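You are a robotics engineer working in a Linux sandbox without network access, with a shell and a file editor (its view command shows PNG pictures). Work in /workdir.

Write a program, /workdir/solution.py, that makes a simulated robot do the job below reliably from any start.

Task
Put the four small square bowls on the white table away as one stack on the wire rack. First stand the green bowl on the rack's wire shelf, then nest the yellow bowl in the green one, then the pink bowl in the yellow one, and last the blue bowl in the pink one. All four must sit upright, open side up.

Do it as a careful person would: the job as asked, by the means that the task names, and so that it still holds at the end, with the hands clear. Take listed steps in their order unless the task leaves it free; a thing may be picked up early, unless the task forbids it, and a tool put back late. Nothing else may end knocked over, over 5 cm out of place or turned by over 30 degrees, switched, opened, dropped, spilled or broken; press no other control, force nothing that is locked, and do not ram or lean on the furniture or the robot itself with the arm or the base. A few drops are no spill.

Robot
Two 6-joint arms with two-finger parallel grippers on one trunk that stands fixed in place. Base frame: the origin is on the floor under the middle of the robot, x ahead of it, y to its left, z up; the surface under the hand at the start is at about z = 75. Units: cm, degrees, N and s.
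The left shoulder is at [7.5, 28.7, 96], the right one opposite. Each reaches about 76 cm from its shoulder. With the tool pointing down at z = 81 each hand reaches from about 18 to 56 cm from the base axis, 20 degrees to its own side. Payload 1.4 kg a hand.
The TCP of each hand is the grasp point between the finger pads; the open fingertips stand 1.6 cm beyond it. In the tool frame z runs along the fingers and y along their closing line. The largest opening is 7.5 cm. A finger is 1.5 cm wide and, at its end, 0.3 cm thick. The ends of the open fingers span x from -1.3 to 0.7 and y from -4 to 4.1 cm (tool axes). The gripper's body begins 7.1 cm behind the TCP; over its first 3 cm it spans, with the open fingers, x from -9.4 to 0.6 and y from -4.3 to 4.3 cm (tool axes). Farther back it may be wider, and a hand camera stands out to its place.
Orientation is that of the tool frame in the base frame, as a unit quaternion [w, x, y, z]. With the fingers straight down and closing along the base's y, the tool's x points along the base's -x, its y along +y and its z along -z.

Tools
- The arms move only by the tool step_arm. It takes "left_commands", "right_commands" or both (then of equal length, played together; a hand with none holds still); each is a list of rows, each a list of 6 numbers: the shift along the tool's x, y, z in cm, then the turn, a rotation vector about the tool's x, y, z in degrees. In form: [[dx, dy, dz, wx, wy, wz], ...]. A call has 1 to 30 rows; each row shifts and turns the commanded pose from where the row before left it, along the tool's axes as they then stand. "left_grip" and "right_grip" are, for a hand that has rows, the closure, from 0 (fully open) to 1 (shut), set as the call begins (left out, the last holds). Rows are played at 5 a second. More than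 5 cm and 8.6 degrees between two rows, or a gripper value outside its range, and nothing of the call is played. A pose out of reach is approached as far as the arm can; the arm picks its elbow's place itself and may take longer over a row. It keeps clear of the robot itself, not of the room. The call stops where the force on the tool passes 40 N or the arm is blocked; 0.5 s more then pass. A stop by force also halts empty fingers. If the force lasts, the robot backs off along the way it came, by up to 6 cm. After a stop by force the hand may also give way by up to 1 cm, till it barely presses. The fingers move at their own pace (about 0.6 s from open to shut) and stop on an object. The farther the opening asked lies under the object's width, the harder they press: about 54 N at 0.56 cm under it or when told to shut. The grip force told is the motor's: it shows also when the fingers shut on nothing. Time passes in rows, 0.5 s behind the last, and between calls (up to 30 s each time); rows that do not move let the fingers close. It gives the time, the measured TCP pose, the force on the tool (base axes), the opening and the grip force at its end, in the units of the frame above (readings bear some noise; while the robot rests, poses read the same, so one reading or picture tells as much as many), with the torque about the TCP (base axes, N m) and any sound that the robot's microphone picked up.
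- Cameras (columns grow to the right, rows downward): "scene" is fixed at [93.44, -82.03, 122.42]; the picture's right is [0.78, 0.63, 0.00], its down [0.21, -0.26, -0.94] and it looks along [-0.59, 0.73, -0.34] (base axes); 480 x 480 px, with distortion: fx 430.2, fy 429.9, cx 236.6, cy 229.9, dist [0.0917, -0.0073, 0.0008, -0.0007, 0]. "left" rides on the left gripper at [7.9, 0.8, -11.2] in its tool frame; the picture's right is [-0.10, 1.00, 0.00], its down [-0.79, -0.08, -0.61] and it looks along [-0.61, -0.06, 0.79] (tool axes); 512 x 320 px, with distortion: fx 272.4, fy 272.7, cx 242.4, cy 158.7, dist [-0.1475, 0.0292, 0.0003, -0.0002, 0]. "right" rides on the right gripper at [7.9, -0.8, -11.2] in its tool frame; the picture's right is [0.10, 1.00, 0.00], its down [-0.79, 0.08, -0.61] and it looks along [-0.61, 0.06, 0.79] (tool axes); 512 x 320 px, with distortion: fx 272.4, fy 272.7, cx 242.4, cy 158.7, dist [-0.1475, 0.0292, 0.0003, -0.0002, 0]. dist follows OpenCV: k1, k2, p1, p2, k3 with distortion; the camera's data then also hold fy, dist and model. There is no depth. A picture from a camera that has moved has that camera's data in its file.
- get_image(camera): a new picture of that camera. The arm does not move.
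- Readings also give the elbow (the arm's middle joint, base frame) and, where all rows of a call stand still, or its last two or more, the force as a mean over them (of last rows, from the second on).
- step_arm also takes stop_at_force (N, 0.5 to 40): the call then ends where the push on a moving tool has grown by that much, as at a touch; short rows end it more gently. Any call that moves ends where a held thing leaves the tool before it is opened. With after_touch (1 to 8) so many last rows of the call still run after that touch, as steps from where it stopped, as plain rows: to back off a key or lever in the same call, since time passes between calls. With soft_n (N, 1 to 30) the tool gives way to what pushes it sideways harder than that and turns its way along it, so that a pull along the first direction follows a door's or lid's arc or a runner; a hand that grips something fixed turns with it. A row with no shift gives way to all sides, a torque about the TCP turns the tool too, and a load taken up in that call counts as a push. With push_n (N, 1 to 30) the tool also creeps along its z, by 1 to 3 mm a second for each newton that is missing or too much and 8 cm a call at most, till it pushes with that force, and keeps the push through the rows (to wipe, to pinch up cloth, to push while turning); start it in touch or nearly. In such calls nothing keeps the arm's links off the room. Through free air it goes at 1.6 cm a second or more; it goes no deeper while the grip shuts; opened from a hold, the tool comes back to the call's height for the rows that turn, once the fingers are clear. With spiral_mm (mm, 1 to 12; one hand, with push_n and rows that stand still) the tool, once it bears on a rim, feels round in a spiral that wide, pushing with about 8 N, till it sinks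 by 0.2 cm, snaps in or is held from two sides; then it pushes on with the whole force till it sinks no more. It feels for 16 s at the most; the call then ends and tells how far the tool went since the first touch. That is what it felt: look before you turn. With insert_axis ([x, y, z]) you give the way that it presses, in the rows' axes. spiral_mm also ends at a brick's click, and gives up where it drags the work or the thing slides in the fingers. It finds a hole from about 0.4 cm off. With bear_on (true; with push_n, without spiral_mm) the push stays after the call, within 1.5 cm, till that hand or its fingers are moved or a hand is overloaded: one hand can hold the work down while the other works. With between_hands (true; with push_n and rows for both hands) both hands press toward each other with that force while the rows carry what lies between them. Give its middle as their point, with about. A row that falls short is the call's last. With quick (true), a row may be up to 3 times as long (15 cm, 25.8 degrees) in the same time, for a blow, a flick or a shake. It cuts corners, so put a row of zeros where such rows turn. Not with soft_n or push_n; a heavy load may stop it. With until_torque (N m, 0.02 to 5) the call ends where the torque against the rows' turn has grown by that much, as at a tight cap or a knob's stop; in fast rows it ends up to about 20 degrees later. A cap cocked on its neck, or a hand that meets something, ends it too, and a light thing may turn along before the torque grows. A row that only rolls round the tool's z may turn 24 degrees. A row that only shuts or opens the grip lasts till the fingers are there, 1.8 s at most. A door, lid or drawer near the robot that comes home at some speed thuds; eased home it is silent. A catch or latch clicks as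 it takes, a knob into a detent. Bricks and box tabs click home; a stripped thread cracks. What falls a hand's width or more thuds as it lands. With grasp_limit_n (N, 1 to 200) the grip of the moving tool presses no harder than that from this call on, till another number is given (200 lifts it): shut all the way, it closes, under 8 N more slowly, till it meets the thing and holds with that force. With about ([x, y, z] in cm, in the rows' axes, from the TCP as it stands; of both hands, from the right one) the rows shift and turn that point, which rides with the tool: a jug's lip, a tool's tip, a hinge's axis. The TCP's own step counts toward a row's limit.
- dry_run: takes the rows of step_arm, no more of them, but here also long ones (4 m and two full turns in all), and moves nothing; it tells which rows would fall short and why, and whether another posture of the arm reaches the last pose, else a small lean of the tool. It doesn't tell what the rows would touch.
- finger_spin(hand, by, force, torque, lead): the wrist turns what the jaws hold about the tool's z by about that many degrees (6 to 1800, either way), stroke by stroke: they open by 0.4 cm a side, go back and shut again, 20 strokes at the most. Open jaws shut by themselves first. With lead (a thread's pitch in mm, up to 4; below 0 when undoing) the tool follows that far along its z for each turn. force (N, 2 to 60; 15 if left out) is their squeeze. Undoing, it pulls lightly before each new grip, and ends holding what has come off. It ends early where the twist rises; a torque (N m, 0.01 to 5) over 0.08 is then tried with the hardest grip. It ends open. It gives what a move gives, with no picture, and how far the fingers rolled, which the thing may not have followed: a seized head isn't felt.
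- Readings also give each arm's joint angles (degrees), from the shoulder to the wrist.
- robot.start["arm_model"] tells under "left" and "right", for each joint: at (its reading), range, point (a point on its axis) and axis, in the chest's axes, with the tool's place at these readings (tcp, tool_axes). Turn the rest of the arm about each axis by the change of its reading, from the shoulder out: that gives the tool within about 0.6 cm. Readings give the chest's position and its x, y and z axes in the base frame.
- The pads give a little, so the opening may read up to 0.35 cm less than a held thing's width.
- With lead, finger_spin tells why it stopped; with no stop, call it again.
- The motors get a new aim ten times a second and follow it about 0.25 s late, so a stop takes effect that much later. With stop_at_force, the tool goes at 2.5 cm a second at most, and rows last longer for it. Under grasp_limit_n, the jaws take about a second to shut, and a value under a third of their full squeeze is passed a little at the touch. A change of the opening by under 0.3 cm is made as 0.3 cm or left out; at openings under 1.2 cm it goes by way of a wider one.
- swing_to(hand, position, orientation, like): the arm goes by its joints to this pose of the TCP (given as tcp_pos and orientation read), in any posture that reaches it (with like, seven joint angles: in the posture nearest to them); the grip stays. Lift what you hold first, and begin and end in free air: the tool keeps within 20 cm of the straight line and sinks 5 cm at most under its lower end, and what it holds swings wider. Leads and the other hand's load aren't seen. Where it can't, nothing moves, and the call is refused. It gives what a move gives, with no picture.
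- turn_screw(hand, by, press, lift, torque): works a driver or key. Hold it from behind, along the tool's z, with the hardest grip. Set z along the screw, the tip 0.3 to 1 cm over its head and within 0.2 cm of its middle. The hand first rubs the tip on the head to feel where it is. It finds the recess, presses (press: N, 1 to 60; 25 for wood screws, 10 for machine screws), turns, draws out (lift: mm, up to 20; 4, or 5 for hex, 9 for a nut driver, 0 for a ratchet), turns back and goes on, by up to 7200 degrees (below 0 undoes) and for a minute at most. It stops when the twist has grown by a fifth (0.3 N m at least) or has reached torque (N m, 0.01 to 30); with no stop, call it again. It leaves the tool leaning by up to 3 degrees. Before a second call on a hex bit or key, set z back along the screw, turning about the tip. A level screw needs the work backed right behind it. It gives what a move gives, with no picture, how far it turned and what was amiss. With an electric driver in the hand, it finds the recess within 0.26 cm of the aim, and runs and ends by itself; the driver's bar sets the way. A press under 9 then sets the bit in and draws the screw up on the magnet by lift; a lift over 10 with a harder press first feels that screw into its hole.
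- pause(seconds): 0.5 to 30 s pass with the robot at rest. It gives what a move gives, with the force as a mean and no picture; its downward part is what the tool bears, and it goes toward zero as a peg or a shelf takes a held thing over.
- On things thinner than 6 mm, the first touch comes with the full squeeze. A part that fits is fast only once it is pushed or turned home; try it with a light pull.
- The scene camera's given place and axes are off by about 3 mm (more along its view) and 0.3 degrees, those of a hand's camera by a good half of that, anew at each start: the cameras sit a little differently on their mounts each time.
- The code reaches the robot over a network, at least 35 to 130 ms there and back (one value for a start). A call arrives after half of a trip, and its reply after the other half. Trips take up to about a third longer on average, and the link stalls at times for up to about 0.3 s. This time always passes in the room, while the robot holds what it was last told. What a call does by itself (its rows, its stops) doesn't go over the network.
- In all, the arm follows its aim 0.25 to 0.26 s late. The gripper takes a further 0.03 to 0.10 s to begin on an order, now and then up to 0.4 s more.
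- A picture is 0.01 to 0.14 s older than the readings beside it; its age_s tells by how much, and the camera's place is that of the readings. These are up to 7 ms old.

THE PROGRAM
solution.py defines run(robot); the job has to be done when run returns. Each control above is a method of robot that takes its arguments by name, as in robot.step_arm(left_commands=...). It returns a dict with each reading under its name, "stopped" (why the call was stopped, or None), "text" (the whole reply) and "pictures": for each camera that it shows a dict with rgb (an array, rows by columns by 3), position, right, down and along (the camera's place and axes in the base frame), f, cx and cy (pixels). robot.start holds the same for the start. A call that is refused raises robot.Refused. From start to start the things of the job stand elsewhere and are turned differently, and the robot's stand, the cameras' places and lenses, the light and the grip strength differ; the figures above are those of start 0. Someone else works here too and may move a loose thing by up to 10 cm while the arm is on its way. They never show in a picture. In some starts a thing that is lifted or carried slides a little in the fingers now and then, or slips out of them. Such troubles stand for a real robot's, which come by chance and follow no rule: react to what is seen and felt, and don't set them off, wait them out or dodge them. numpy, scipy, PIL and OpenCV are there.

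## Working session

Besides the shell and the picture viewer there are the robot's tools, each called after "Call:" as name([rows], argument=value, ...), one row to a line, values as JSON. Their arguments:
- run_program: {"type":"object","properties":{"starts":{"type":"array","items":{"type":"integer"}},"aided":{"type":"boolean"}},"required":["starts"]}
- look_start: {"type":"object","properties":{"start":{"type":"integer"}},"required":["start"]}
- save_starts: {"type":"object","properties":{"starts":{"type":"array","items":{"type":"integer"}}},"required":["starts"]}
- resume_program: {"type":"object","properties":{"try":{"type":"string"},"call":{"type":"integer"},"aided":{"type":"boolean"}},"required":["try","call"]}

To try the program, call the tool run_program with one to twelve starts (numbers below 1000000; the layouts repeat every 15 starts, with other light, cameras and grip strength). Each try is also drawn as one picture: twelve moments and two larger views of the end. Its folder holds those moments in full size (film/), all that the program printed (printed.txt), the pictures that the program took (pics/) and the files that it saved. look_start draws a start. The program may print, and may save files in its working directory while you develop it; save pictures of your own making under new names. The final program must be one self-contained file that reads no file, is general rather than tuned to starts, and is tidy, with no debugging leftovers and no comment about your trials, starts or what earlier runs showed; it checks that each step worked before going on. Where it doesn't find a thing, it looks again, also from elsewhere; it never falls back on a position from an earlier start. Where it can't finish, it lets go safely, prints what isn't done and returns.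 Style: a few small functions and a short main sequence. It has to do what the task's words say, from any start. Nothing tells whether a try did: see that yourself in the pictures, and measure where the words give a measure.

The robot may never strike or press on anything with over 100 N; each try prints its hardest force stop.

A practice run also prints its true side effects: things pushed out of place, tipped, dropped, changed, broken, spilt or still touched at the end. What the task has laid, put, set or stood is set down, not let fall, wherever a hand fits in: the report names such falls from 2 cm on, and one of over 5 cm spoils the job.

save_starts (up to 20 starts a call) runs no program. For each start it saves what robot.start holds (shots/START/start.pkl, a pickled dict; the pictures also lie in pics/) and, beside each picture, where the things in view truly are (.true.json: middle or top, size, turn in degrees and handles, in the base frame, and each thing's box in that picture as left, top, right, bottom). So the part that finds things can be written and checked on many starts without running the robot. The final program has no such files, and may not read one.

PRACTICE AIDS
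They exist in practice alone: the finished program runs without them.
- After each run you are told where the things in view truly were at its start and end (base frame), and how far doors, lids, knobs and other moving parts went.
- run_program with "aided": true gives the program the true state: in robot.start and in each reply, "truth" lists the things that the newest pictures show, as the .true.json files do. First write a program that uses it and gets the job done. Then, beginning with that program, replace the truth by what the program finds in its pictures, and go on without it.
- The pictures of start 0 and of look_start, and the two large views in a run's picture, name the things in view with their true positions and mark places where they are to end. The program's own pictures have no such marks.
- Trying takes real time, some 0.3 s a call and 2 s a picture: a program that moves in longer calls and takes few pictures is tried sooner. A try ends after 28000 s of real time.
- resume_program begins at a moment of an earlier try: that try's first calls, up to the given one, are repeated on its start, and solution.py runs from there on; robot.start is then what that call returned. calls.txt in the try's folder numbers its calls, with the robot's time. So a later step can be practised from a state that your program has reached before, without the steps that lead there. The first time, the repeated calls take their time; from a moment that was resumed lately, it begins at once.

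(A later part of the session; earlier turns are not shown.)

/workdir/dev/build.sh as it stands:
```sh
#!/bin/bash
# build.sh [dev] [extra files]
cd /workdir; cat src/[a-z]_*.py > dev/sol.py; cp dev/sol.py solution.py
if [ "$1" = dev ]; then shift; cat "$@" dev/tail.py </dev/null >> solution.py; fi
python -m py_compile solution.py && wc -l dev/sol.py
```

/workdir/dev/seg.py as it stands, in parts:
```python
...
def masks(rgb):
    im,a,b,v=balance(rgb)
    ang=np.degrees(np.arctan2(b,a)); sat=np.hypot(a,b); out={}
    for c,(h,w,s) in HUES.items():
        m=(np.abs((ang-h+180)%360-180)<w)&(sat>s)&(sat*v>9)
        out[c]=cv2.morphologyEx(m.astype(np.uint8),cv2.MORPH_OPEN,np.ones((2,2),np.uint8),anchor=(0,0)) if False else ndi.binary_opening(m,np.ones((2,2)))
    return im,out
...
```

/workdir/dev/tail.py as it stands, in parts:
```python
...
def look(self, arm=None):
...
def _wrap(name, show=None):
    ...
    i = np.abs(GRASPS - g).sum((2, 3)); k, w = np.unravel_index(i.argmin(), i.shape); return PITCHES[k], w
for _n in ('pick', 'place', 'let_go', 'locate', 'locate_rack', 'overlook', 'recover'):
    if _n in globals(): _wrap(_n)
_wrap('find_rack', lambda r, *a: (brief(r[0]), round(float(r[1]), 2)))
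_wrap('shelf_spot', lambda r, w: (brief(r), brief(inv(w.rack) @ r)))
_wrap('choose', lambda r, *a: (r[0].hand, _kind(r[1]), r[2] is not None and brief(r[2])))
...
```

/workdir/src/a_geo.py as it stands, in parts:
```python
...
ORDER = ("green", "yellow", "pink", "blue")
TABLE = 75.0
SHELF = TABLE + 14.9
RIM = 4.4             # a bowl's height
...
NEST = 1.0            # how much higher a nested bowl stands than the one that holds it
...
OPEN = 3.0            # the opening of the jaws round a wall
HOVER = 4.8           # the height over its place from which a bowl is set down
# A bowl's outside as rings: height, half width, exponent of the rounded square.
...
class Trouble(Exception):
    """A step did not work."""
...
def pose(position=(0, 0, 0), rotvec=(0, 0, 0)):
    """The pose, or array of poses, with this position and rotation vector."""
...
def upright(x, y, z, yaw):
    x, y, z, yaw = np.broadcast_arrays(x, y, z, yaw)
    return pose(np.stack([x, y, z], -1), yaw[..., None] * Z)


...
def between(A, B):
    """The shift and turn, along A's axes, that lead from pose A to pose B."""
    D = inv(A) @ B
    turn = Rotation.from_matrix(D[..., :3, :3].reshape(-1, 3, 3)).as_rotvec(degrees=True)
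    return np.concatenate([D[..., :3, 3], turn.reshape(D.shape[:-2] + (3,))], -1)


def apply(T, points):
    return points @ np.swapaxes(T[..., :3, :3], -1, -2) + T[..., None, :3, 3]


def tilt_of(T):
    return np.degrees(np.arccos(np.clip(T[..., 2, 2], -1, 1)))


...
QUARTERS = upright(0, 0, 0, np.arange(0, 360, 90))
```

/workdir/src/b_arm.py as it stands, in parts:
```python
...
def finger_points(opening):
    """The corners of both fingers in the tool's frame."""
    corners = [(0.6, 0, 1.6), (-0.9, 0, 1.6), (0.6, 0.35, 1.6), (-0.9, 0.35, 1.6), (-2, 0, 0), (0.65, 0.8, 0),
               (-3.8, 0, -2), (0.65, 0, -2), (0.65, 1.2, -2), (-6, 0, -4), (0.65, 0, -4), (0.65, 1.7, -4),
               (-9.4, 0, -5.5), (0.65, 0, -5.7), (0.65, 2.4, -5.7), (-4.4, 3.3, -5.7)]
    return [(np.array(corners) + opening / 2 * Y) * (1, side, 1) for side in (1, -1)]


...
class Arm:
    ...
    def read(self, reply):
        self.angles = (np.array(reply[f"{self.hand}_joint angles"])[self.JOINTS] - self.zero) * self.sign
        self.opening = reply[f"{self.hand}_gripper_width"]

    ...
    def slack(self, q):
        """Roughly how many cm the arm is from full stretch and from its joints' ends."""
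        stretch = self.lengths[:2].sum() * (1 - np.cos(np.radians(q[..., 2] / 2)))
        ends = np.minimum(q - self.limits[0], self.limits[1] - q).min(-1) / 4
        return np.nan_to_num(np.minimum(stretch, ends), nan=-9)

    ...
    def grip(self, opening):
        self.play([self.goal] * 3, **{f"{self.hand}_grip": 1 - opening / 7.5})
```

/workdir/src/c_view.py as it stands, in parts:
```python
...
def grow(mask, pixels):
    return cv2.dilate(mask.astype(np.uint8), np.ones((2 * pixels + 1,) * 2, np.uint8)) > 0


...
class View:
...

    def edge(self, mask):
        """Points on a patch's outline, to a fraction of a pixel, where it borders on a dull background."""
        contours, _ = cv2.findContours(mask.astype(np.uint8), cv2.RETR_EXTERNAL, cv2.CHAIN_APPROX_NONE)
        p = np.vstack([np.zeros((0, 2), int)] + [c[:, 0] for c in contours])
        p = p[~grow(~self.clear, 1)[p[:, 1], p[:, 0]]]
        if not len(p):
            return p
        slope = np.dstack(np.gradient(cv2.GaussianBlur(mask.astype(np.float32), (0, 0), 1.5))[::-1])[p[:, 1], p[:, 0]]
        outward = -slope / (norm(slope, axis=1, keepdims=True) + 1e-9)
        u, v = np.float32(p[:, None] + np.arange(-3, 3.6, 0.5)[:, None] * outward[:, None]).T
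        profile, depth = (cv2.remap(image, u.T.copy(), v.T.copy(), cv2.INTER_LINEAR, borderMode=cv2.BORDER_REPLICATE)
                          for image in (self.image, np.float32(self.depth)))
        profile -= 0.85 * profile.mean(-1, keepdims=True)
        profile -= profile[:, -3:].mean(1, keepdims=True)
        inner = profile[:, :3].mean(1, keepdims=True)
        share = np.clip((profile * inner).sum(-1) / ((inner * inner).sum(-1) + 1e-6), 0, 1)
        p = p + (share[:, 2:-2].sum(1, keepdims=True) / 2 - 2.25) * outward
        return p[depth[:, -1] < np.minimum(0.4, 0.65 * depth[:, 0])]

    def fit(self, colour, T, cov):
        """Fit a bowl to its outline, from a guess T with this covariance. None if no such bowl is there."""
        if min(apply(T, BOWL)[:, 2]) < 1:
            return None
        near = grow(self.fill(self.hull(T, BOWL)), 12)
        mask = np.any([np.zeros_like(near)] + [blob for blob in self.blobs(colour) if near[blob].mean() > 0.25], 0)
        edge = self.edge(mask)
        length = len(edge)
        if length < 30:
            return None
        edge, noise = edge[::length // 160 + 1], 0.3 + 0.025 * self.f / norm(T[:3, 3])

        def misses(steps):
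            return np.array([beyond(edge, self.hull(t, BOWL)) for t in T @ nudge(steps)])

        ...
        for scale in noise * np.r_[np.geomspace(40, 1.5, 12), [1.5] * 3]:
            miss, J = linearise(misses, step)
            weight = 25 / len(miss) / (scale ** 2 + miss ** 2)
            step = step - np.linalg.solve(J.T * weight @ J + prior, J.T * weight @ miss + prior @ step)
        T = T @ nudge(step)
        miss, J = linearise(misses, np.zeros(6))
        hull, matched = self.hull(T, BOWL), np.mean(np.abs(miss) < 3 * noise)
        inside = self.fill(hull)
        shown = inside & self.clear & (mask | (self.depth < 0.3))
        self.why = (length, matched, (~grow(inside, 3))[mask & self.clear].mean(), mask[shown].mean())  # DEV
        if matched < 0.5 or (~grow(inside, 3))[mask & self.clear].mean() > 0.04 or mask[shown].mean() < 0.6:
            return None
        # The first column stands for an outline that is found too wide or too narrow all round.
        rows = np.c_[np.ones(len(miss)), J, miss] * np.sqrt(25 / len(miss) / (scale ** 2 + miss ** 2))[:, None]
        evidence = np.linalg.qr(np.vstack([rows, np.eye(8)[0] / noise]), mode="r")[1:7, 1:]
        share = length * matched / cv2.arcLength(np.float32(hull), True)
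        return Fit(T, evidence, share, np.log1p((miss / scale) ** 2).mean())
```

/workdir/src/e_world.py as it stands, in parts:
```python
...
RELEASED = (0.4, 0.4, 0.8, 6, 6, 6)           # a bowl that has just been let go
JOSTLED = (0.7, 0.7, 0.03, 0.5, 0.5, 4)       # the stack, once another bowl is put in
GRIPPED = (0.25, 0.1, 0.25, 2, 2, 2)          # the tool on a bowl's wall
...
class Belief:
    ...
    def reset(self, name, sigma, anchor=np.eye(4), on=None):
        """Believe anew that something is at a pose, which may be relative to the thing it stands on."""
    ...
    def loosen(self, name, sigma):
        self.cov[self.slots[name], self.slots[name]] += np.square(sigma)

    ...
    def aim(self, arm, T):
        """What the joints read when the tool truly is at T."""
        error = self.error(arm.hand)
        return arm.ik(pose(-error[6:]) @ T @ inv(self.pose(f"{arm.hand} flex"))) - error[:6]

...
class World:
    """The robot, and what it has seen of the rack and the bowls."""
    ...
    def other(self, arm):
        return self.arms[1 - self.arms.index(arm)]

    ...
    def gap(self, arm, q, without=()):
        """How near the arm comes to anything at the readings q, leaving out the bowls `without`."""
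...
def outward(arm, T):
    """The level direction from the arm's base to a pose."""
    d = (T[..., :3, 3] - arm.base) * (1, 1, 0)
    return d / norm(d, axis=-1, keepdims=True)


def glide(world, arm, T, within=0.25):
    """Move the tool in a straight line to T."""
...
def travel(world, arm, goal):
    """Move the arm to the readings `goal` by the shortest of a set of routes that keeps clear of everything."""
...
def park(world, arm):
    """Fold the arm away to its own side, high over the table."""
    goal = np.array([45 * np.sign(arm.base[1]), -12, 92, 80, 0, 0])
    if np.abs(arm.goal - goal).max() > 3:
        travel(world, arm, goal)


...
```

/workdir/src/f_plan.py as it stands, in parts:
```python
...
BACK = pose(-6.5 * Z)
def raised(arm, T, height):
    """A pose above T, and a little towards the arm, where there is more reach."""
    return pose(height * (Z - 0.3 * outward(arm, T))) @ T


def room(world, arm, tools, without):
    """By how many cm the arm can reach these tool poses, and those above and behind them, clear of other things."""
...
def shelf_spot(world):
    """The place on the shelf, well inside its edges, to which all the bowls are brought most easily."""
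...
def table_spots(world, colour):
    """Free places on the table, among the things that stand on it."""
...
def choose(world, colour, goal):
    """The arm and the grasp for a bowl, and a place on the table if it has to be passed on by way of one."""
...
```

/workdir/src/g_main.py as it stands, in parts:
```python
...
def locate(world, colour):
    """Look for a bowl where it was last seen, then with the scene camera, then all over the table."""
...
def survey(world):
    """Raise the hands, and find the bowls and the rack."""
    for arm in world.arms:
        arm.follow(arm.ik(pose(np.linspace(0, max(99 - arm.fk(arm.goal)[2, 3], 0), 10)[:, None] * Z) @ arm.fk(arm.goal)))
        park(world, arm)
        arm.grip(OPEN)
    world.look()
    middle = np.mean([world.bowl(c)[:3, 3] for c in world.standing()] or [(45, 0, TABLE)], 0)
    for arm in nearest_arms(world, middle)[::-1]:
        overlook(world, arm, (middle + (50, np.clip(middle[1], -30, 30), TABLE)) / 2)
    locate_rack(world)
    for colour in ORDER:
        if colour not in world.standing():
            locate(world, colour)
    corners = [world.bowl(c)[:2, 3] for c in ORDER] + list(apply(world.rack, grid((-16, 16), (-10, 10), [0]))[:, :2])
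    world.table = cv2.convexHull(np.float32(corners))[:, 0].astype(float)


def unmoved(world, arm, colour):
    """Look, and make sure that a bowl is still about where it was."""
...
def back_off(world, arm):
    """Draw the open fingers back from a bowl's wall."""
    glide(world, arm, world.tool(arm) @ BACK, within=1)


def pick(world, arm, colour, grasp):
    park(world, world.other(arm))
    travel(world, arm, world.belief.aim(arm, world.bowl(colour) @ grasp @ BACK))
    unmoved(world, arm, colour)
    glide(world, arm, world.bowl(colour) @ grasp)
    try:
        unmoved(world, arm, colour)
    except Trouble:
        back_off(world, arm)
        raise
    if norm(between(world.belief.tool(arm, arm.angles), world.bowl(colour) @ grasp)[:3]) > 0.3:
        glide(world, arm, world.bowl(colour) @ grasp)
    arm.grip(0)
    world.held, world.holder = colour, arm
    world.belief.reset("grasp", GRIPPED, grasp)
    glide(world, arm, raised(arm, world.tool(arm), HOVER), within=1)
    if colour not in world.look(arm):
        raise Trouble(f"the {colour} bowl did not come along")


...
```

Call:
run_program(starts=[0,1,4], aided=true)

```text
start 0: the program ran to its end; ended at 172 s after 95 calls; force stops 0; side effects: none; picture: runs/008_start0/film.png
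truly, at the start (base frame, cm): square bowl middle [51.4, -26.4, 77.2], turned -48.0 degrees; wire rack top [68.1, 0.8, 89.9], turned -90.0 degrees; square bowl middle [31.9, 4.2, 77.2], turned 115.0 degrees; square bowl middle [45.5, 11.0, 77.2], turned -20.0 degrees; yellow bowl top [31.9, 4.2, 75.4], turned 115.0 degrees; square bowl middle [47.1, -10.7, 77.2], turned -169.0 degrees; pink bowl top [45.5, 11.0, 75.4], turned -20.0 degrees
truly, at the end (base frame, cm): square bowl middle [65.6, 0.8, 92.1], turned 7.0 degrees; wire rack top [68.1, 0.8, 89.9], turned -90.0 degrees; square bowl middle [65.6, 0.8, 93.1], turned -173.0 degrees; green bowl top [65.6, 0.8, 90.3], turned 7.0 degrees; square bowl middle [65.6, 0.8, 94.0], turned 7.0 degrees; yellow bowl top [65.6, 0.7, 91.3], turned -173.0 degrees; square bowl middle [65.6, 0.7, 95.0], turned -173.0 degrees; pink bowl top [65.6, 0.7, 92.3], turned 7.0 degrees
looks 27 cpu 17 t 172.4

start 1: the program ran to its end; ended at 129 s after 64 calls; force stops 0; side effects: pink bowl is still touched; picture: runs/008_start1/film.png
truly, at the start (base frame, cm): square bowl middle [46.1, -53.6, 77.2], turned -14.0 degrees; wire rack top [67.3, -29.0, 89.9], turned -135.0 degrees; square bowl middle [36.7, -3.9, 77.2], turned 75.0 degrees; green bowl top [46.1, -53.6, 75.4], turned -14.0 degrees; square bowl middle [59.8, -4.4, 77.2], turned -69.0 degrees; yellow bowl top [36.7, -3.9, 75.4], turned 75.0 degrees; square bowl middle [46.1, -19.6, 77.2], turned 105.0 degrees; pink bowl top [59.8, -4.4, 75.4], turned -69.0 degrees
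truly, at the end (base frame, cm): square bowl middle [60.9, -35.5, 92.1], turned 60.0 degrees; wire rack top [67.3, -29.0, 89.9], turned -135.0 degrees; square bowl middle [60.9, -35.5, 93.1], turned 60.0 degrees; green bowl top [60.9, -35.5, 90.3], turned 60.0 degrees; square bowl middle [48.1, -37.6, 103.1], turned 167.0 degrees; yellow bowl top [60.9, -35.5, 91.3], turned 60.0 degrees; square bowl middle [46.1, -19.6, 77.2], turned 105.0 degrees; pink bowl top [48.5, -37.1, 101.5], turned 167.0 degrees; wire rack middle [67.1, -29.4, 83.5], turned -135.0 degrees
(world, arm, stopover if stopover is not None else None if world.stack else spot)
    ~~~~~^^^^^^^^^^^^^^^^^^^^^^^^^^^^^^^^^^^^^^^^^^^^^^^^^^^^^^^^^^^^^^^^^^^^^^^^^^^^^^^^^
  File "solution.py", line 965, in g
    try: r = f(*a, **k)
             ~^^^^^^^^^
  File "solution.py", line 862, in place
    raise Trouble("the stack is not where it was")
<run_path>.Trouble: the stack is not where it was

looks 24 cpu 18 t 129.3 ['place: the stack is not where it was']

start 4: the program ran to its end; ended at 156 s after 85 calls; force stops 0; side effects: pink bowl is still touched; picture: runs/008_start4/film.png
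truly, at the start (base frame, cm): square bowl middle [31.3, -52.3, 77.2], turned 176.0 degrees; wire rack top [58.7, -37.6, 89.9], turned -135.0 degrees; square bowl middle [30.5, -7.0, 77.2], turned 31.0 degrees; green bowl top [31.3, -52.3, 75.4], turned 176.0 degrees; square bowl middle [49.0, -12.8, 77.2], turned 22.0 degrees; yellow bowl top [30.5, -7.0, 75.4], turned 31.0 degrees; square bowl middle [35.7, -26.5, 77.2], turned -122.0 degrees; pink bowl top [49.0, -12.8, 75.4], turned 22.0 degrees; wire rack middle [58.6, -38.0, 83.5], turned -135.0 degrees
truly, at the end (base frame, cm): square bowl middle [58.3, -38.4, 92.1], turned -135.0 degrees; wire rack top [58.7, -37.6, 89.9], turned -135.0 degrees; square bowl middle [58.3, -38.4, 93.1], turned -45.0 degrees; green bowl top [58.3, -38.4, 90.3], turned -135.0 degrees; square bowl middle [21.8, -50.2, 98.3], turned -48.0 degrees; yellow bowl top [58.3, -38.4, 91.3], turned -45.0 degrees; square bowl middle [35.7, -26.5, 77.2], turned -122.0 degrees; pink bowl top [22.2, -49.8, 96.7], turned -48.0 degrees; wire rack middle [58.6, -38.0, 83.5], turned -135.0 degrees
(world, arm, stopover if stopover is not None else None if world.stack else spot)
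    ~~~~~^^^^^^^^^^^^^^^^^^^^^^^^^^^^^^^^^^^^^^^^^^^^^^^^^^^^^^^^^^^^^^^^^^^^^^^^^^^^^^^^^
  File "solution.py", line 965, in g
    try: r = f(*a, **k)
             ~^^^^^^^^^
  File "solution.py", line 862, in place
    raise Trouble("the stack is not where it was")
<run_path>.Trouble: the stack is not where it was

looks 29 cpu 20 t 156.3 ['pick: the pink bowl has moved', 'place: the stack is not where it was']
```

```bash
cd /workdir; for s in 1 4; do grep -vE "^   (call|settle)" runs/008_start$s/log.txt | cut -c1-170 | awk '/LOOK 1[4-9]/{p=1} p' | grep -vE "^       (blue|green)" | head -64; echo; done
```

```text
LOOK 14 call 45 right ['blue', 'pink', 'yellow', 'green'] cpu 0.1 cal [ 0.45 -0.57  0.63  3.97 -0.65  5.33  1.77 -0.81 -0.59] [-0.15  0.16  0.03 -0.27 -0.23 -0.05]
       yellow (60.51 -35.80 90.95 yaw 59.6 tilt 0.2) err [-0.39 -0.29  0.05] yaw -0.4 truetilt 0 z [90.9, 95.3] 
       pink (59.55 -4.60 74.95 yaw 21.0 tilt 0.1) err [-0.26 -0.2  -0.05] yaw 0.0 truetilt 0 z [75.0, 79.4] 
       truth [([60.9, -35.5, 92.1], 60.0, 0), ([60.9, -35.5, 93.1], 60.0, 0)]
>> choose pink
<< choose ('right', (array([ 1., 15.]), np.int64(2)), False) cpu 0.0
>> pick right pink
        obs blue ok [214.     0.94   0.     0.98   0.17   0.44   4.51]
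        obs pink ok [336.     1.     0.     0.99   0.85   0.12   2.24]
LOOK 15 call 47 right ['blue', 'pink'] cpu 0.1 cal [ 0.5  -0.45  0.58  3.97 -0.63  5.41  1.76 -0.88 -0.54] [ 0.22  0.25 -0.05 -0.25  0.19  0.14]
       pink (59.54 -4.59 74.96 yaw 21.0 tilt 0.1) err [-0.26 -0.19 -0.04] yaw 0.0 truetilt 0 z [75.0, 79.4] 
       truth [([60.9, -35.5, 92.1], 60.0, 0), ([60.9, -35.5, 93.1], 60.0, 0)]
        obs pink ok [425.     1.     0.     0.99   0.8    0.1    3.74]
LOOK 16 call 49 right ['pink'] cpu 0.1 cal [ 0.52 -0.3   0.52  3.9  -0.65  5.42  1.72 -0.94 -0.48] [ 0.21  0.22  0.13 -0.    0.1   0.  ]
       pink (59.55 -4.58 74.96 yaw 21.1 tilt 0.2) err [-0.24 -0.19 -0.04] yaw 0.1 truetilt 0 z [75.0, 79.4] 
       truth [([60.9, -35.5, 92.1], 60.0, 0), ([60.9, -35.5, 93.1], 60.0, 0)]
        obs blue ok [160.     1.     0.     0.98   0.08   0.13   2.7 ]
        obs pink ok [381.     1.     0.     0.99   0.71   0.09   1.79]
LOOK 17 call 52 right ['blue', 'pink'] cpu 0.1 cal [ 0.53 -0.28  0.53  3.88 -0.66  5.43  1.72 -0.97 -0.46] [ 0.16  0.15 -0.07 -0.02  0.02  0.03]
       pink (58.19 -5.49 78.98 yaw 19.0 tilt 2.1) err [-0.24 -0.31  0.18] yaw 1.0 truetilt 2 z [78.6, 83.3] inhand [ 0.01 -0.01  0.13  0.43  0.19 -2.27]
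       truth [([60.9, -35.5, 92.1], 60.0, 0), ([60.9, -35.5, 93.1], 60.0, 0), ([58.5, -5.2, 81.0], -72.0, 2)]
>> place right
        obs blue ok [257.     1.     0.     0.97   0.9    0.14   2.32]
        obs yellow NO [229.     0.37   0.     1.  ]
        obs green ok [83.    1.    0.    0.96  0.19  0.09  0.3 ]
        obs pink ok [230.     1.     0.     0.99   0.43   0.05   0.22]
LOOK 18 call 54 right ['blue', 'green', 'pink'] cpu 0.1 cal [ 0.53 -0.31  0.54  3.92 -0.68  5.44  1.73 -0.96 -0.47] [-0.13  0.1  -0.07 -0.19 -0.16  0.04]
       pink (59.39 -35.31 96.87 yaw -30.1 tilt 0.8) err [-0.18 -0.32  0.07] yaw 0.9 truetilt 0 z [96.8, 101.3] inhand [ 0.   -0.02  0.11  0.42  0.23 -2.26]
       truth [([60.9, -35.5, 92.1], 60.0, 0), ([60.9, -35.5, 93.1], 60.0, 0), ([59.6, -35.0, 99.0], -121.0, 0)]
>> locate yellow
>> overlook right
        obs yellow ok [64.    0.55  0.    0.89  0.14  3.06  3.96]
        obs green ok [60.    0.75  0.    0.76  0.18  1.23  0.07]
        obs pink ok [336.     1.     0.     0.98   0.63   0.27   1.02]
LOOK 19 call 56 right ['yellow', 'green', 'pink'] cpu 0.1 cal [ 0.54 -0.23  0.53  3.83 -0.68  5.47  1.71 -0.98 -0.42] [-0.19 -0.13 -0.08  0.08 -0.2   0.08]
       yellow (60.57 -35.80 90.82 yaw 59.6 tilt 0.3) err [-0.32 -0.29 -0.08] yaw -0.4 truetilt 0 z [90.9, 95.3] 
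       pink (48.35 -37.32 101.19 yaw -101.5 tilt 22.8) err [-0.24 -0.21  0.01] yaw 1.5 truetilt 22 z [98.8, 107.6] inhand [ 0.03 -0.01  0.06  0.42  0.82 -2.64]
       truth [([60.9, -35.5, 92.1], 60.0, 0), ([60.9, -35.5, 93.1], 60.0, 0), ([48.1, -37.8, 103.2], 167.0, 22)]
        obs blue ok [254.     0.99   0.     0.97   0.9    0.16   0.8 ]
        obs yellow NO [230.     0.35   0.     0.99]
        obs green ok [111.     1.     0.     0.97   0.27   0.15   0.59]
        obs pink ok [227.     1.     0.     0.99   0.42   0.07   0.53]
LOOK 20 call 58 right ['blue', 'green', 'pink'] cpu 0.1 cal [ 0.54 -0.23  0.53  3.85 -0.69  5.48  1.71 -0.98 -0.43] [ 0.01  0.05 -0.   -0.17 -0.13  0.16]
       pink (59.25 -35.82 96.90 yaw -30.8 tilt 0.7) err [-0.23 -0.31 -0.1 ] yaw 0.2 truetilt 1 z [97.0, 101.5] inhand [ 0.03 -0.02  0.09  0.39  0.08 -2.51]
       truth [([60.9, -35.5, 92.1], 60.0, 0), ([60.9, -35.5, 93.1], 60.0, 0), ([59.5, -35.5, 99.2], -121.0, 1)]
>> locate yellow
>> overlook right
        obs yellow ok [61.    0.57  0.    0.9   0.14  2.86  9.23]
        obs green ok [59.    0.75  0.    0.76  0.18  1.23  0.57]
        obs pink ok [337.     0.99   0.     0.98   0.63   0.22   0.63]
LOOK 21 call 60 right ['yellow', 'green', 'pink'] cpu 0.1 cal [ 0.55 -0.17  0.51  3.79 -0.68  5.49  1.69 -1.   -0.39] [-0.17 -0.13 -0.07  0.09 -0.19  0.08]
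       yellow (60.58 -35.77 90.80 yaw 59.5 tilt 0.4) err [-0.31 -0.25 -0.1 ] yaw -0.5 truetilt 0 z [90.9, 95.3] 
       pink (48.08 -37.23 101.22 yaw -101.9 tilt 22.9) err [-0.21 -0.23  0.04] yaw 1.1 truetilt 22 z [98.9, 107.6] inhand [ 0.05 -0.02  0.06  0.41  0.73 -2.77]
       truth [([60.9, -35.5, 92.1], 60.0, 0), ([60.9, -35.5, 93.1], 60.0, 0), ([47.8, -37.7, 103.2], 167.0, 22)]
        obs blue ok [251.     1.     0.     0.97   0.9    0.13   0.63]
        obs yellow NO [216.     0.33   0.     0.99]
        obs green ok [121.     1.     0.     0.96   0.29   0.12   0.57]
        obs pink ok [230.     1.     0.     0.99   0.43   0.06   0.38]
LOOK 22 call 62 right ['blue', 'green', 'pink'] cpu 0.1 cal [ 0.55 -0.18  0.52  3.8  -0.7   5.5   1.69 -0.99 -0.39] [-0.    0.05 -0.03 -0.09 -0.12  0.16]
       pink (59.07 -35.70 96.66 yaw -30.5 tilt 1.1) err [-0.19 -0.28 -0.14] yaw 0.5 truetilt 1 z [96.7, 101.2] inhand [ 0.04 -0.02  0.09  0.35  0.08 -2.65]
       truth [([60.9, -35.5, 92.1], 60.0, 0), ([60.9, -35.5, 93.1], 60.0, 0), ([59.3, -35.4, 99.0], -121.0, 1)]
>> locate yellow
>> overlook right
        obs yellow ok [63.    0.56  0.    0.89  0.14  2.95  3.42]

LOOK 14 call 53 right ['blue', 'pink', 'yellow', 'green'] cpu 0.1 cal [ 0.58 -0.48  0.49  1.9  -0.35  2.79  0.86 -0.49 -0.31] [ 0.11  0.03 -0.01 -0.02  0.08 -0.05]
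       yellow (58.26 -38.26 90.89 yaw 45.2 tilt 0.3) err [-0.04  0.12 -0.01] yaw 0.2 truetilt 0 z [90.9, 95.3] 
       pink (48.77 -12.75 74.96 yaw 22.8 tilt 0.2) err [-0.23  0.06 -0.04] yaw 0.8 truetilt 0 z [75.0, 79.4] 
       truth [([58.3, -38.4, 92.1], -135.0, 0), ([58.3, -38.4, 93.1], -45.0, 0)]
>> choose pink
<< choose ('right', (array([ 1., 15.]), np.int64(1)), False) cpu 0.0
>> pick right pink
        obs pink NO [242.     0.06   0.22   0.35]
LOOK 15 call 55 right ['pink'] cpu 0.1 cal [ 0.6  -0.51  0.49  1.9  -0.31  2.81  0.86 -0.5  -0.31] [-0.01 -0.01 -0.03  0.07 -0.02 -0.01]
       pink (54.01 -11.09 75.00 yaw 23.6 tilt 0.1) err [-0.69  0.2  -0.  ] yaw 0.6 truetilt 0 z [75.0, 79.4] 
       truth [([58.3, -38.4, 92.1], -135.0, 0), ([58.3, -38.4, 93.1], -45.0, 0)]
!! TROUBLE in pick the pink bowl has moved
>> locate pink
>> overlook right
        obs pink NO [135.     1.     0.     0.95   0.7    0.51  36.65]
        obs yellow ok [32.    1.    0.    0.99  0.08  0.28  6.92]
        obs green ok [75.    1.    0.    1.    0.19  0.11  1.23]
LOOK 16 call 57 right ['yellow', 'green', 'pink'] cpu 0.2 cal [ 0.64 -0.46  0.54  1.81 -0.23  2.79  0.86 -0.5  -0.25] [-0.21  0.05 -0.2   0.21 -0.23 -0.26]
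       yellow (58.32 -38.29 90.68 yaw 46.3 tilt 0.7) err [ 0.    0.1  -0.22] yaw 1.3 truetilt 0 z [90.9, 95.3] 
       pink (57.04 -10.47 75.00 yaw 24.1 tilt 0.0) err [-0.06  0.14 -0.  ] yaw 1.1 truetilt 0 z [75.0, 79.4] 
       truth [([58.3, -38.4, 92.1], -135.0, 0), ([58.3, -38.4, 93.1], -45.0, 0)]
>> choose pink
<< choose ('right', (array([ 1., 20.]), np.int64(1)), False) cpu 0.0
>> pick right pink
        obs pink ok [346.     1.     0.     0.99   0.85   0.18   2.33]
LOOK 17 call 59 right ['pink'] cpu 0.1 cal [ 0.6  -0.49  0.56  1.87 -0.25  2.71  0.88 -0.5  -0.26] [-0.06 -0.13  0.07  0.11 -0.06 -0.05]
       pink (56.87 -10.44 75.00 yaw 23.7 tilt 0.1) err [-0.23  0.15  0.  ] yaw 0.7 truetilt 0 z [75.0, 79.4] 
       truth [([58.3, -38.4, 92.1], -135.0, 0), ([58.3, -38.4, 93.1], -45.0, 0)]
        obs pink ok [433.     0.99   0.     0.99   0.8    0.22   1.47]
LOOK 18 call 63 right ['pink'] cpu 0.1 cal [ 0.63 -0.44  0.54  1.86 -0.21  2.73  0.88 -0.5  -0.24] [-0.01  0.06  0.03  0.12  0.04 -0.07]
       pink (56.85 -10.46 75.01 yaw 23.7 tilt 0.3) err [-0.25  0.13  0.01] yaw 0.7 truetilt 0 z [75.0, 79.4] 
       truth [([58.3, -38.4, 92.1], -135.0, 0), ([58.3, -38.4, 93.1], -45.0, 0)]
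        obs pink ok [388.     1.     0.     0.99   0.72   0.19   5.01]
LOOK 19 call 67 right ['pink'] cpu 0.1 cal [ 0.63 -0.44  0.54  1.86 -0.21  2.73  0.88 -0.5  -0.24] [0. 0. 0. 0. 0. 0.]
       pink (55.18 -11.35 79.50 yaw 23.2 tilt 1.5) err [-0.37  0.23  0.2 ] yaw 1.2 truetilt 1 z [79.2, 83.8] inhand [-0.03  0.18  0.21  0.58 -0.32 -0.83]
       truth [([58.3, -38.4, 92.1], -135.0, 0), ([58.3, -38.4, 93.1], -45.0, 0), ([55.6, -11.6, 81.5], 22.0, 1)]
>> place right
        obs blue ok [82.    0.98  0.    0.97  0.12  0.14  0.83]
        obs yellow NO [213.     0.3    0.     0.99]
        obs green ok [84.    1.    0.    0.97  0.19  0.17  1.04]
        obs pink ok [233.     0.99   0.     0.99   0.43   0.14   1.13]
LOOK 20 call 69 right ['blue', 'green', 'pink'] cpu 0.1 cal [ 0.63 -0.46  0.51  1.91 -0.21  2.73  0.88 -0.49 -0.26] [ 0.01  0.15 -0.03 -0.07  0.04 -0.08]
       pink (56.55 -38.06 96.68 yaw 46.2 tilt 0.8) err [-0.02  0.04 -0.02] yaw 0.2 truetilt 1 z [96.7, 101.2] inhand [-0.    0.19  0.17  0.36 -0.53 -1.1 ]
       truth [([58.3, -38.4, 92.1], -135.0, 0), ([58.3, -38.4, 93.1], -45.0, 0), ([56.6, -38.1, 98.9], 46.0, 1)]
>> locate yellow
>> overlook right
        obs yellow NO [53.    0.49  0.    0.82]
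        obs green ok [49.    0.73  0.    0.63  0.15  1.26  1.78]
        obs pink ok [396.     0.83   0.     0.97   0.61   1.01   3.84]
LOOK 21 call 71 right ['green', 'pink'] cpu 0.1 cal [ 0.63 -0.46  0.54  1.87 -0.23  2.74  0.88 -0.5  -0.25] [-0.08  0.09 -0.05 -0.08 -0.11 -0.03]
       pink (44.54 -38.73 102.99 yaw -11.6 tilt 19.8) err [ 0.01  0.06 -0.04] yaw 0.4 truetilt 20 z [101.4, 108.9] inhand [ 0.01  0.2   0.07  0.7   0.47 -1.47]
       truth [([58.3, -38.4, 92.1], -135.0, 0), ([58.3, -38.4, 93.1], -45.0, 0), ([44.3, -39.5, 105.1], -12.0, 20)]
        obs blue ok [124.     1.     0.     0.92   0.91   0.14   0.4 ]
        obs yellow ok [66.    1.    0.    0.97  0.48  0.07  0.38]
        obs green ok [72.    1.    0.    1.    0.52  0.12  0.96]
LOOK 22 call 73 scene ['blue', 'yellow', 'green'] cpu 0.1 cal  
       yellow (58.26 -38.34 90.70 yaw 46.2 tilt 0.5) err [-0.05  0.05 -0.2 ] yaw 1.2 truetilt 0 z [90.9, 95.3] 
       truth [([58.3, -38.4, 92.1], -135.0, 0), ([58.3, -38.4, 93.1], -45.0, 0), ([21.8, -50.2, 98.2], -48.0, 20)]
        obs blue ok [89.    0.98  0.    0.97  0.14  0.14  0.97]
        obs yellow NO [222.     0.32   0.     0.99]
        obs green ok [102.     1.     0.     0.97   0.24   0.16   1.84]
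        obs pink ok [231.     1.     0.     0.99   0.43   0.11   2.45]
LOOK 23 call 75 right ['blue', 'green', 'pink'] cpu 0.1 cal [ 0.6  -0.46  0.55  1.88 -0.23  2.71  0.86 -0.51 -0.23] [ 0.17  0.02 -0.06  0.    0.08  0.11]
       pink (56.43 -38.48 96.74 yaw 45.4 tilt 1.5) err [-0.02  0.04 -0.06] yaw 0.4 truetilt 1 z [96.6, 101.3] inhand [ 0.04  0.2   0.14  0.4  -0.69 -1.42]
```

```bash
cd /workdir; python dev/show.py 008_start4 20 15 21 >/dev/null; cp dev/z.png dev/z1.png; python dev/show.py 008_start4 m 20 15 21; python - <<'EOF'
from PIL import Image
a,b=Image.open('/workdir/dev/z1.png'),Image.open('/workdir/dev/z.png')
M=Image.new('RGB',(608*3,416*2))
for k,im in enumerate((a,b)):
    for i in range(3): M.paste(im.crop((608*(i%2),416*(i//2),608*(i%2+1),416*(i//2+1))),(608*i,416*k))
M.save('/workdir/dev/z.png')
EOF
```

```text
(no output)
```

View /workdir/dev/z.png

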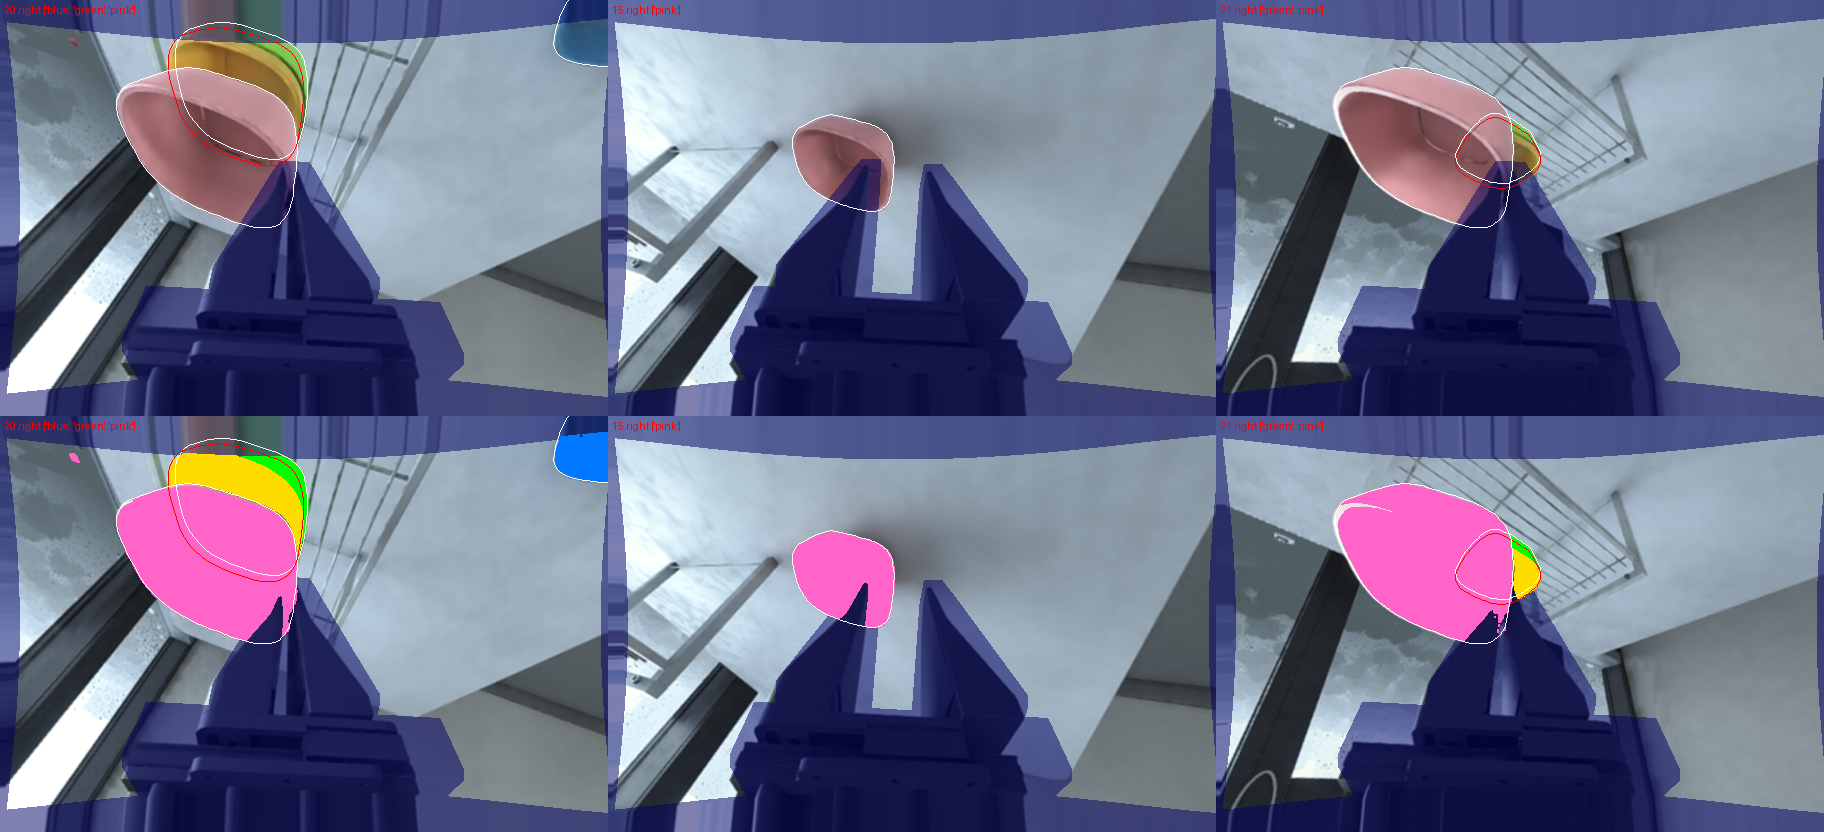

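```bash
cd /workdir; python - <<'EOF'
s=open('src/c_view.py').read()
s=s.replace("def edge(self, mask):","def edge(self, colour, mask):").replace("edge = self.edge(mask)","edge = self.edge(colour, mask)")
s=s.replace("        p = p[~grow(~self.clear, 1)[p[:, 1], p[:, 0]]]\n","""        hidden = grow(~self.clear, 1) | grow(np.any([m for c, m in self.masks.items() if c != colour], 0), 4)
        p = p[~hidden[p[:, 1], p[:, 0]]]
""")
s=s.replace("shown = inside & self.clear & (mask | (self.depth < 0.3))","shown = inside & self.clear & (mask | (self.depth < 0.3) & ~np.any(list(self.masks.values()), 0))")
open('src/c_view.py','w').write(s)

s=open('src/g_main.py').read()
s=s.replace("""        arm.grip(OPEN)
    world.look()
    middle""","""        arm.grip(0)  # DEV
        arm.grip(OPEN)
    world.look()
    middle""")
a=s.index("def pick(")
s=s[:a]+'''def look_at_load(world, arm):
    """Make sure that the bowl is still in the hand, and return the bowls that are seen."""
    if arm.opening < EMPTY:
        raise Trouble(f"the {world.held} bowl is not in the hand")
    seen = world.look(arm)
    if world.held not in seen:
        raise Trouble(f"the {world.held} bowl does not lie in the hand as it should")
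    return seen


def pick(world, arm, colour, grasp):
    park(world, world.other(arm))
    travel(world, arm, world.belief.aim(arm, world.bowl(colour) @ grasp @ BACK))
    unmoved(world, arm, colour)
    glide(world, arm, world.bowl(colour) @ grasp)
    unmoved(world, arm, colour)
    if norm(between(world.belief.tool(arm, arm.angles), world.bowl(colour) @ grasp)[:3]) > 0.3:
        glide(world, arm, world.bowl(colour) @ grasp)
    arm.grip(0)
    world.held, world.holder = colour, arm
    world.belief.reset("grasp", GRIPPED, grasp)
    glide(world, arm, raised(arm, world.tool(arm), HOVER), within=1)
    look_at_load(world, arm)


def tool_for(world, arm, goal, nesting):
    """The tool's pose for letting the bowl go at its goal, tipped a little where the reach needs it."""
    for tip in (0, 2, 4, 6, 8):
        tipped = goal.copy()
        tipped[:3, :3] = pose(rotvec=tip * np.cross(outward(arm, goal), Z))[:3, :3] @ goal[:3, :3]
        tool = tipped @ world.belief.pose("grasp")
        if nesting:
            fingertips = apply(inv(world.bowl(world.stack[-1])) @ tool, np.vstack(finger_points(0)))[:, 2].min()
            tool[2, 3] += max(RIM + 0.55 - fingertips, 0.3)
        if arm.slack(world.belief.aim(arm, np.array([tool, raised(arm, tool, HOVER - nesting)]))).min() > 0.3:
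            return tool
    raise Trouble("the place is out of reach with the bowl held like this")


def best_turn(world, arm, goal):
    """Which of the four ways round the held bowl is best put at its goal."""
    return QUARTERS[room(world, arm, goal @ QUARTERS @ world.belief.pose("grasp"), ORDER).argmax()]


def let_go(world, arm, opening):
    arm.grip(opening)
    world.held = world.holder = None
    back_off(world, arm)
    arm.grip(OPEN)


def set_down(world, arm, spot):
    """Stand the held bowl at a spot on the shelf or on the table."""
    spot = spot @ best_turn(world, arm, spot)
    travel(world, arm, world.belief.aim(arm, raised(arm, tool_for(world, arm, spot, False), HOVER)))
    look_at_load(world, arm)
    glide(world, arm, raised(arm, tool_for(world, arm, spot, False), 1))
    glide(world, arm, tool_for(world, arm, spot, False), within=np.inf)
    world.belief.reset(world.held, (1, 1, 0.1, 3, 3, 8), spot)
    let_go(world, arm, OPEN)


def top_of_stack(world):
    """Where a bowl comes to stand, upright, in the top one of the stack."""
    top = world.bowl(world.stack[-1])
    x, y, z = apply(top, (RIM * Z)[None])[0]
    return upright(x, y, z - RIM + NEST, np.degrees(np.arctan2(top[1, 0], top[0, 0])))


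def nest(world, arm):
    """Lower the held bowl into the stack until the outer finger is just over the rim, and let it slip home."""
    for _ in range(3):
        expected = top_of_stack(world)
        turn = best_turn(world, arm, expected)
        travel(world, arm, world.belief.aim(arm, raised(arm, tool_for(world, arm, expected @ turn, True), HOVER - 1)))
        if not set(world.stack) & set(look_at_load(world, arm)):
            locate(world, world.stack[-1])
        elif norm(between(expected, top_of_stack(world))[:3]) < 2:
            break
    else:
        raise Trouble("the stack is not where it was")
    glide(world, arm, raised(arm, tool_for(world, arm, top_of_stack(world) @ turn, True), 1.5))
    look_at_load(world, arm)
    glide(world, arm, tool_for(world, arm, top_of_stack(world) @ turn, True), within=0.3)
    world.belief.loosen(world.stack[0], JOSTLED)
    world.belief.reset(world.held, RELEASED, pose(NEST * Z), on=world.stack[-1])
    let_go(world, arm, 1.5)


def in_place(world, colour):
    """Whether a bowl sits upright where it belongs: on the shelf, or deep in the top bowl of the stack."""
    bowl = world.bowl(colour)
    if world.stack:
        offset = between(world.bowl(world.stack[-1]), bowl)[:3] - NEST * Z
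        return (np.abs(offset) < (1, 1, 0.6)).all() and tilt_of(bowl) < 10
    offset = between(world.rack, bowl)[:3] - (SHELF - TABLE) * Z
    return (np.abs(offset) < (11.5, 6.5, 0.8)).all() and tilt_of(bowl) < 6


def free_hands(world):
    """After a mishap, put down what is still held, and draw the fingers back from whatever they are at."""
    arm = world.holder
    if arm and arm.opening > EMPTY:
        spots = table_spots(world, world.held)
        spare = room(world, arm, spots[:, None] @ QUARTERS @ world.belief.pose("grasp"), [world.held]).max(1)
        set_down(world, arm, spots[np.argmax(spare - norm(spots[:, :2, 3] - world.tool(arm)[:2, 3], axis=1) / 40)])
    world.held = world.holder = None
    for arm in world.arms:
        arm.grip(OPEN)
        if world.gap(arm, arm.goal) < 1.5:
            back_off(world, arm)


def put_away(world, colour):
    """Bring a bowl to its place, by way of the table if need be. After a mishap, look afresh and go on from there."""
    trouble = None
    for _ in range(10):
        try:
            if trouble:
                free_hands(world)
                locate(world, colour)
            if not in_place(world, colour):
                goal = top_of_stack(world) if world.stack else shelf_spot(world)
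                arm, grasp, stopover = choose(world, colour, goal)
                pick(world, arm, colour, grasp)
                if stopover is not None or not world.stack:
                    set_down(world, arm, goal if stopover is None else stopover)
                else:
                    nest(world, arm)
                if colour not in world.look(arm):
                    locate(world, colour)
            if in_place(world, colour):
                world.stack.append(colour)
                return
            trouble = None
        except Trouble as error:
            trouble = error
    raise trouble or Trouble(f"the {colour} bowl does not sit right")


def run(robot):
    world = World(robot)
    try:
        survey(world)
        for colour in ORDER:
            put_away(world, colour)
    except Trouble as trouble:
        print(f"Not put away: {', '.join(ORDER[len(world.stack):])}, because {trouble}.")
    try:
        free_hands(world)
        for arm in world.arms:
            park(world, arm)
    except Trouble as trouble:
        print(f"The hands are not clear, because {trouble}.")
'''
open('src/g_main.py','w').write(s)
s=open('src/a_geo.py').read()
s=s.replace("HOVER = 4.8 ","EMPTY = 0.1           # jaws that shut further than this hold nothing\nHOVER = 4.8 ")
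open('src/a_geo.py','w').write(s)
s=open('dev/tail.py').read()
s=s.replace("for _n in ('pick', 'place', 'let_go', 'locate', 'locate_rack', 'overlook', 'recover'):","for _n in ('pick', 'nest', 'set_down', 'locate', 'locate_rack', 'free_hands'):")
s=s.replace("_wrap('shelf_spot'","_wrap('in_place', lambda r, w, c: (r, between(w.bowl(w.stack[-1]) if w.stack else w.rack, w.bowl(c))[:3].round(2).tolist(), round(float(tilt_of(w.bowl(c))), 1)))\n_wrap('shelf_spot'")
open('dev/tail.py','w').write(s)
EOF
dev/build.sh dev
cat > dev/res.py <<'EOF'
"""summary of runs: python dev/res.py 009"""
import sys,glob,re,pickle,numpy as np
for d in sorted(sum([glob.glob(f'runs/{a}_start*') for a in sys.argv[1:]],[]),key=lambda d:(d[:8],int(d.split('start')[1]))):
    try: txt=open(d+'/log.txt').read()
    except OSError: print(d,'no log'); continue
    ch=re.findall(r"<< choose \('(\w)\w+', \(array\(\[ *(-?\d)\., +(-?\d+)\.\]\), \S+\), (False|')",txt)
    ip=re.findall(r"<< in_place \(np.True_, (\[.*?\]), ([\d.]+)\)",txt)
    tr=re.findall(r"       truth (.*)",txt); sp=re.findall(r"<< shelf_spot .*', '\((\S+ \S+)",txt)
    print(d[5:],' '.join(f"{h}{'+' if s=='1' else '-'}{p}{'' if r=='False' else 'R'}" for h,s,p,r in ch),'spot',sp[-1:],'| nest',[(eval(a)[2],float(b)) for a,b in ip],'| tilts',[t[2] for t in eval(tr[-1])] if tr else '')
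    print('       ',open(d+'/printed.txt').read().strip()[-500:].replace('\n',' | '))
EOF
```

```text
961 dev/sol.py
```

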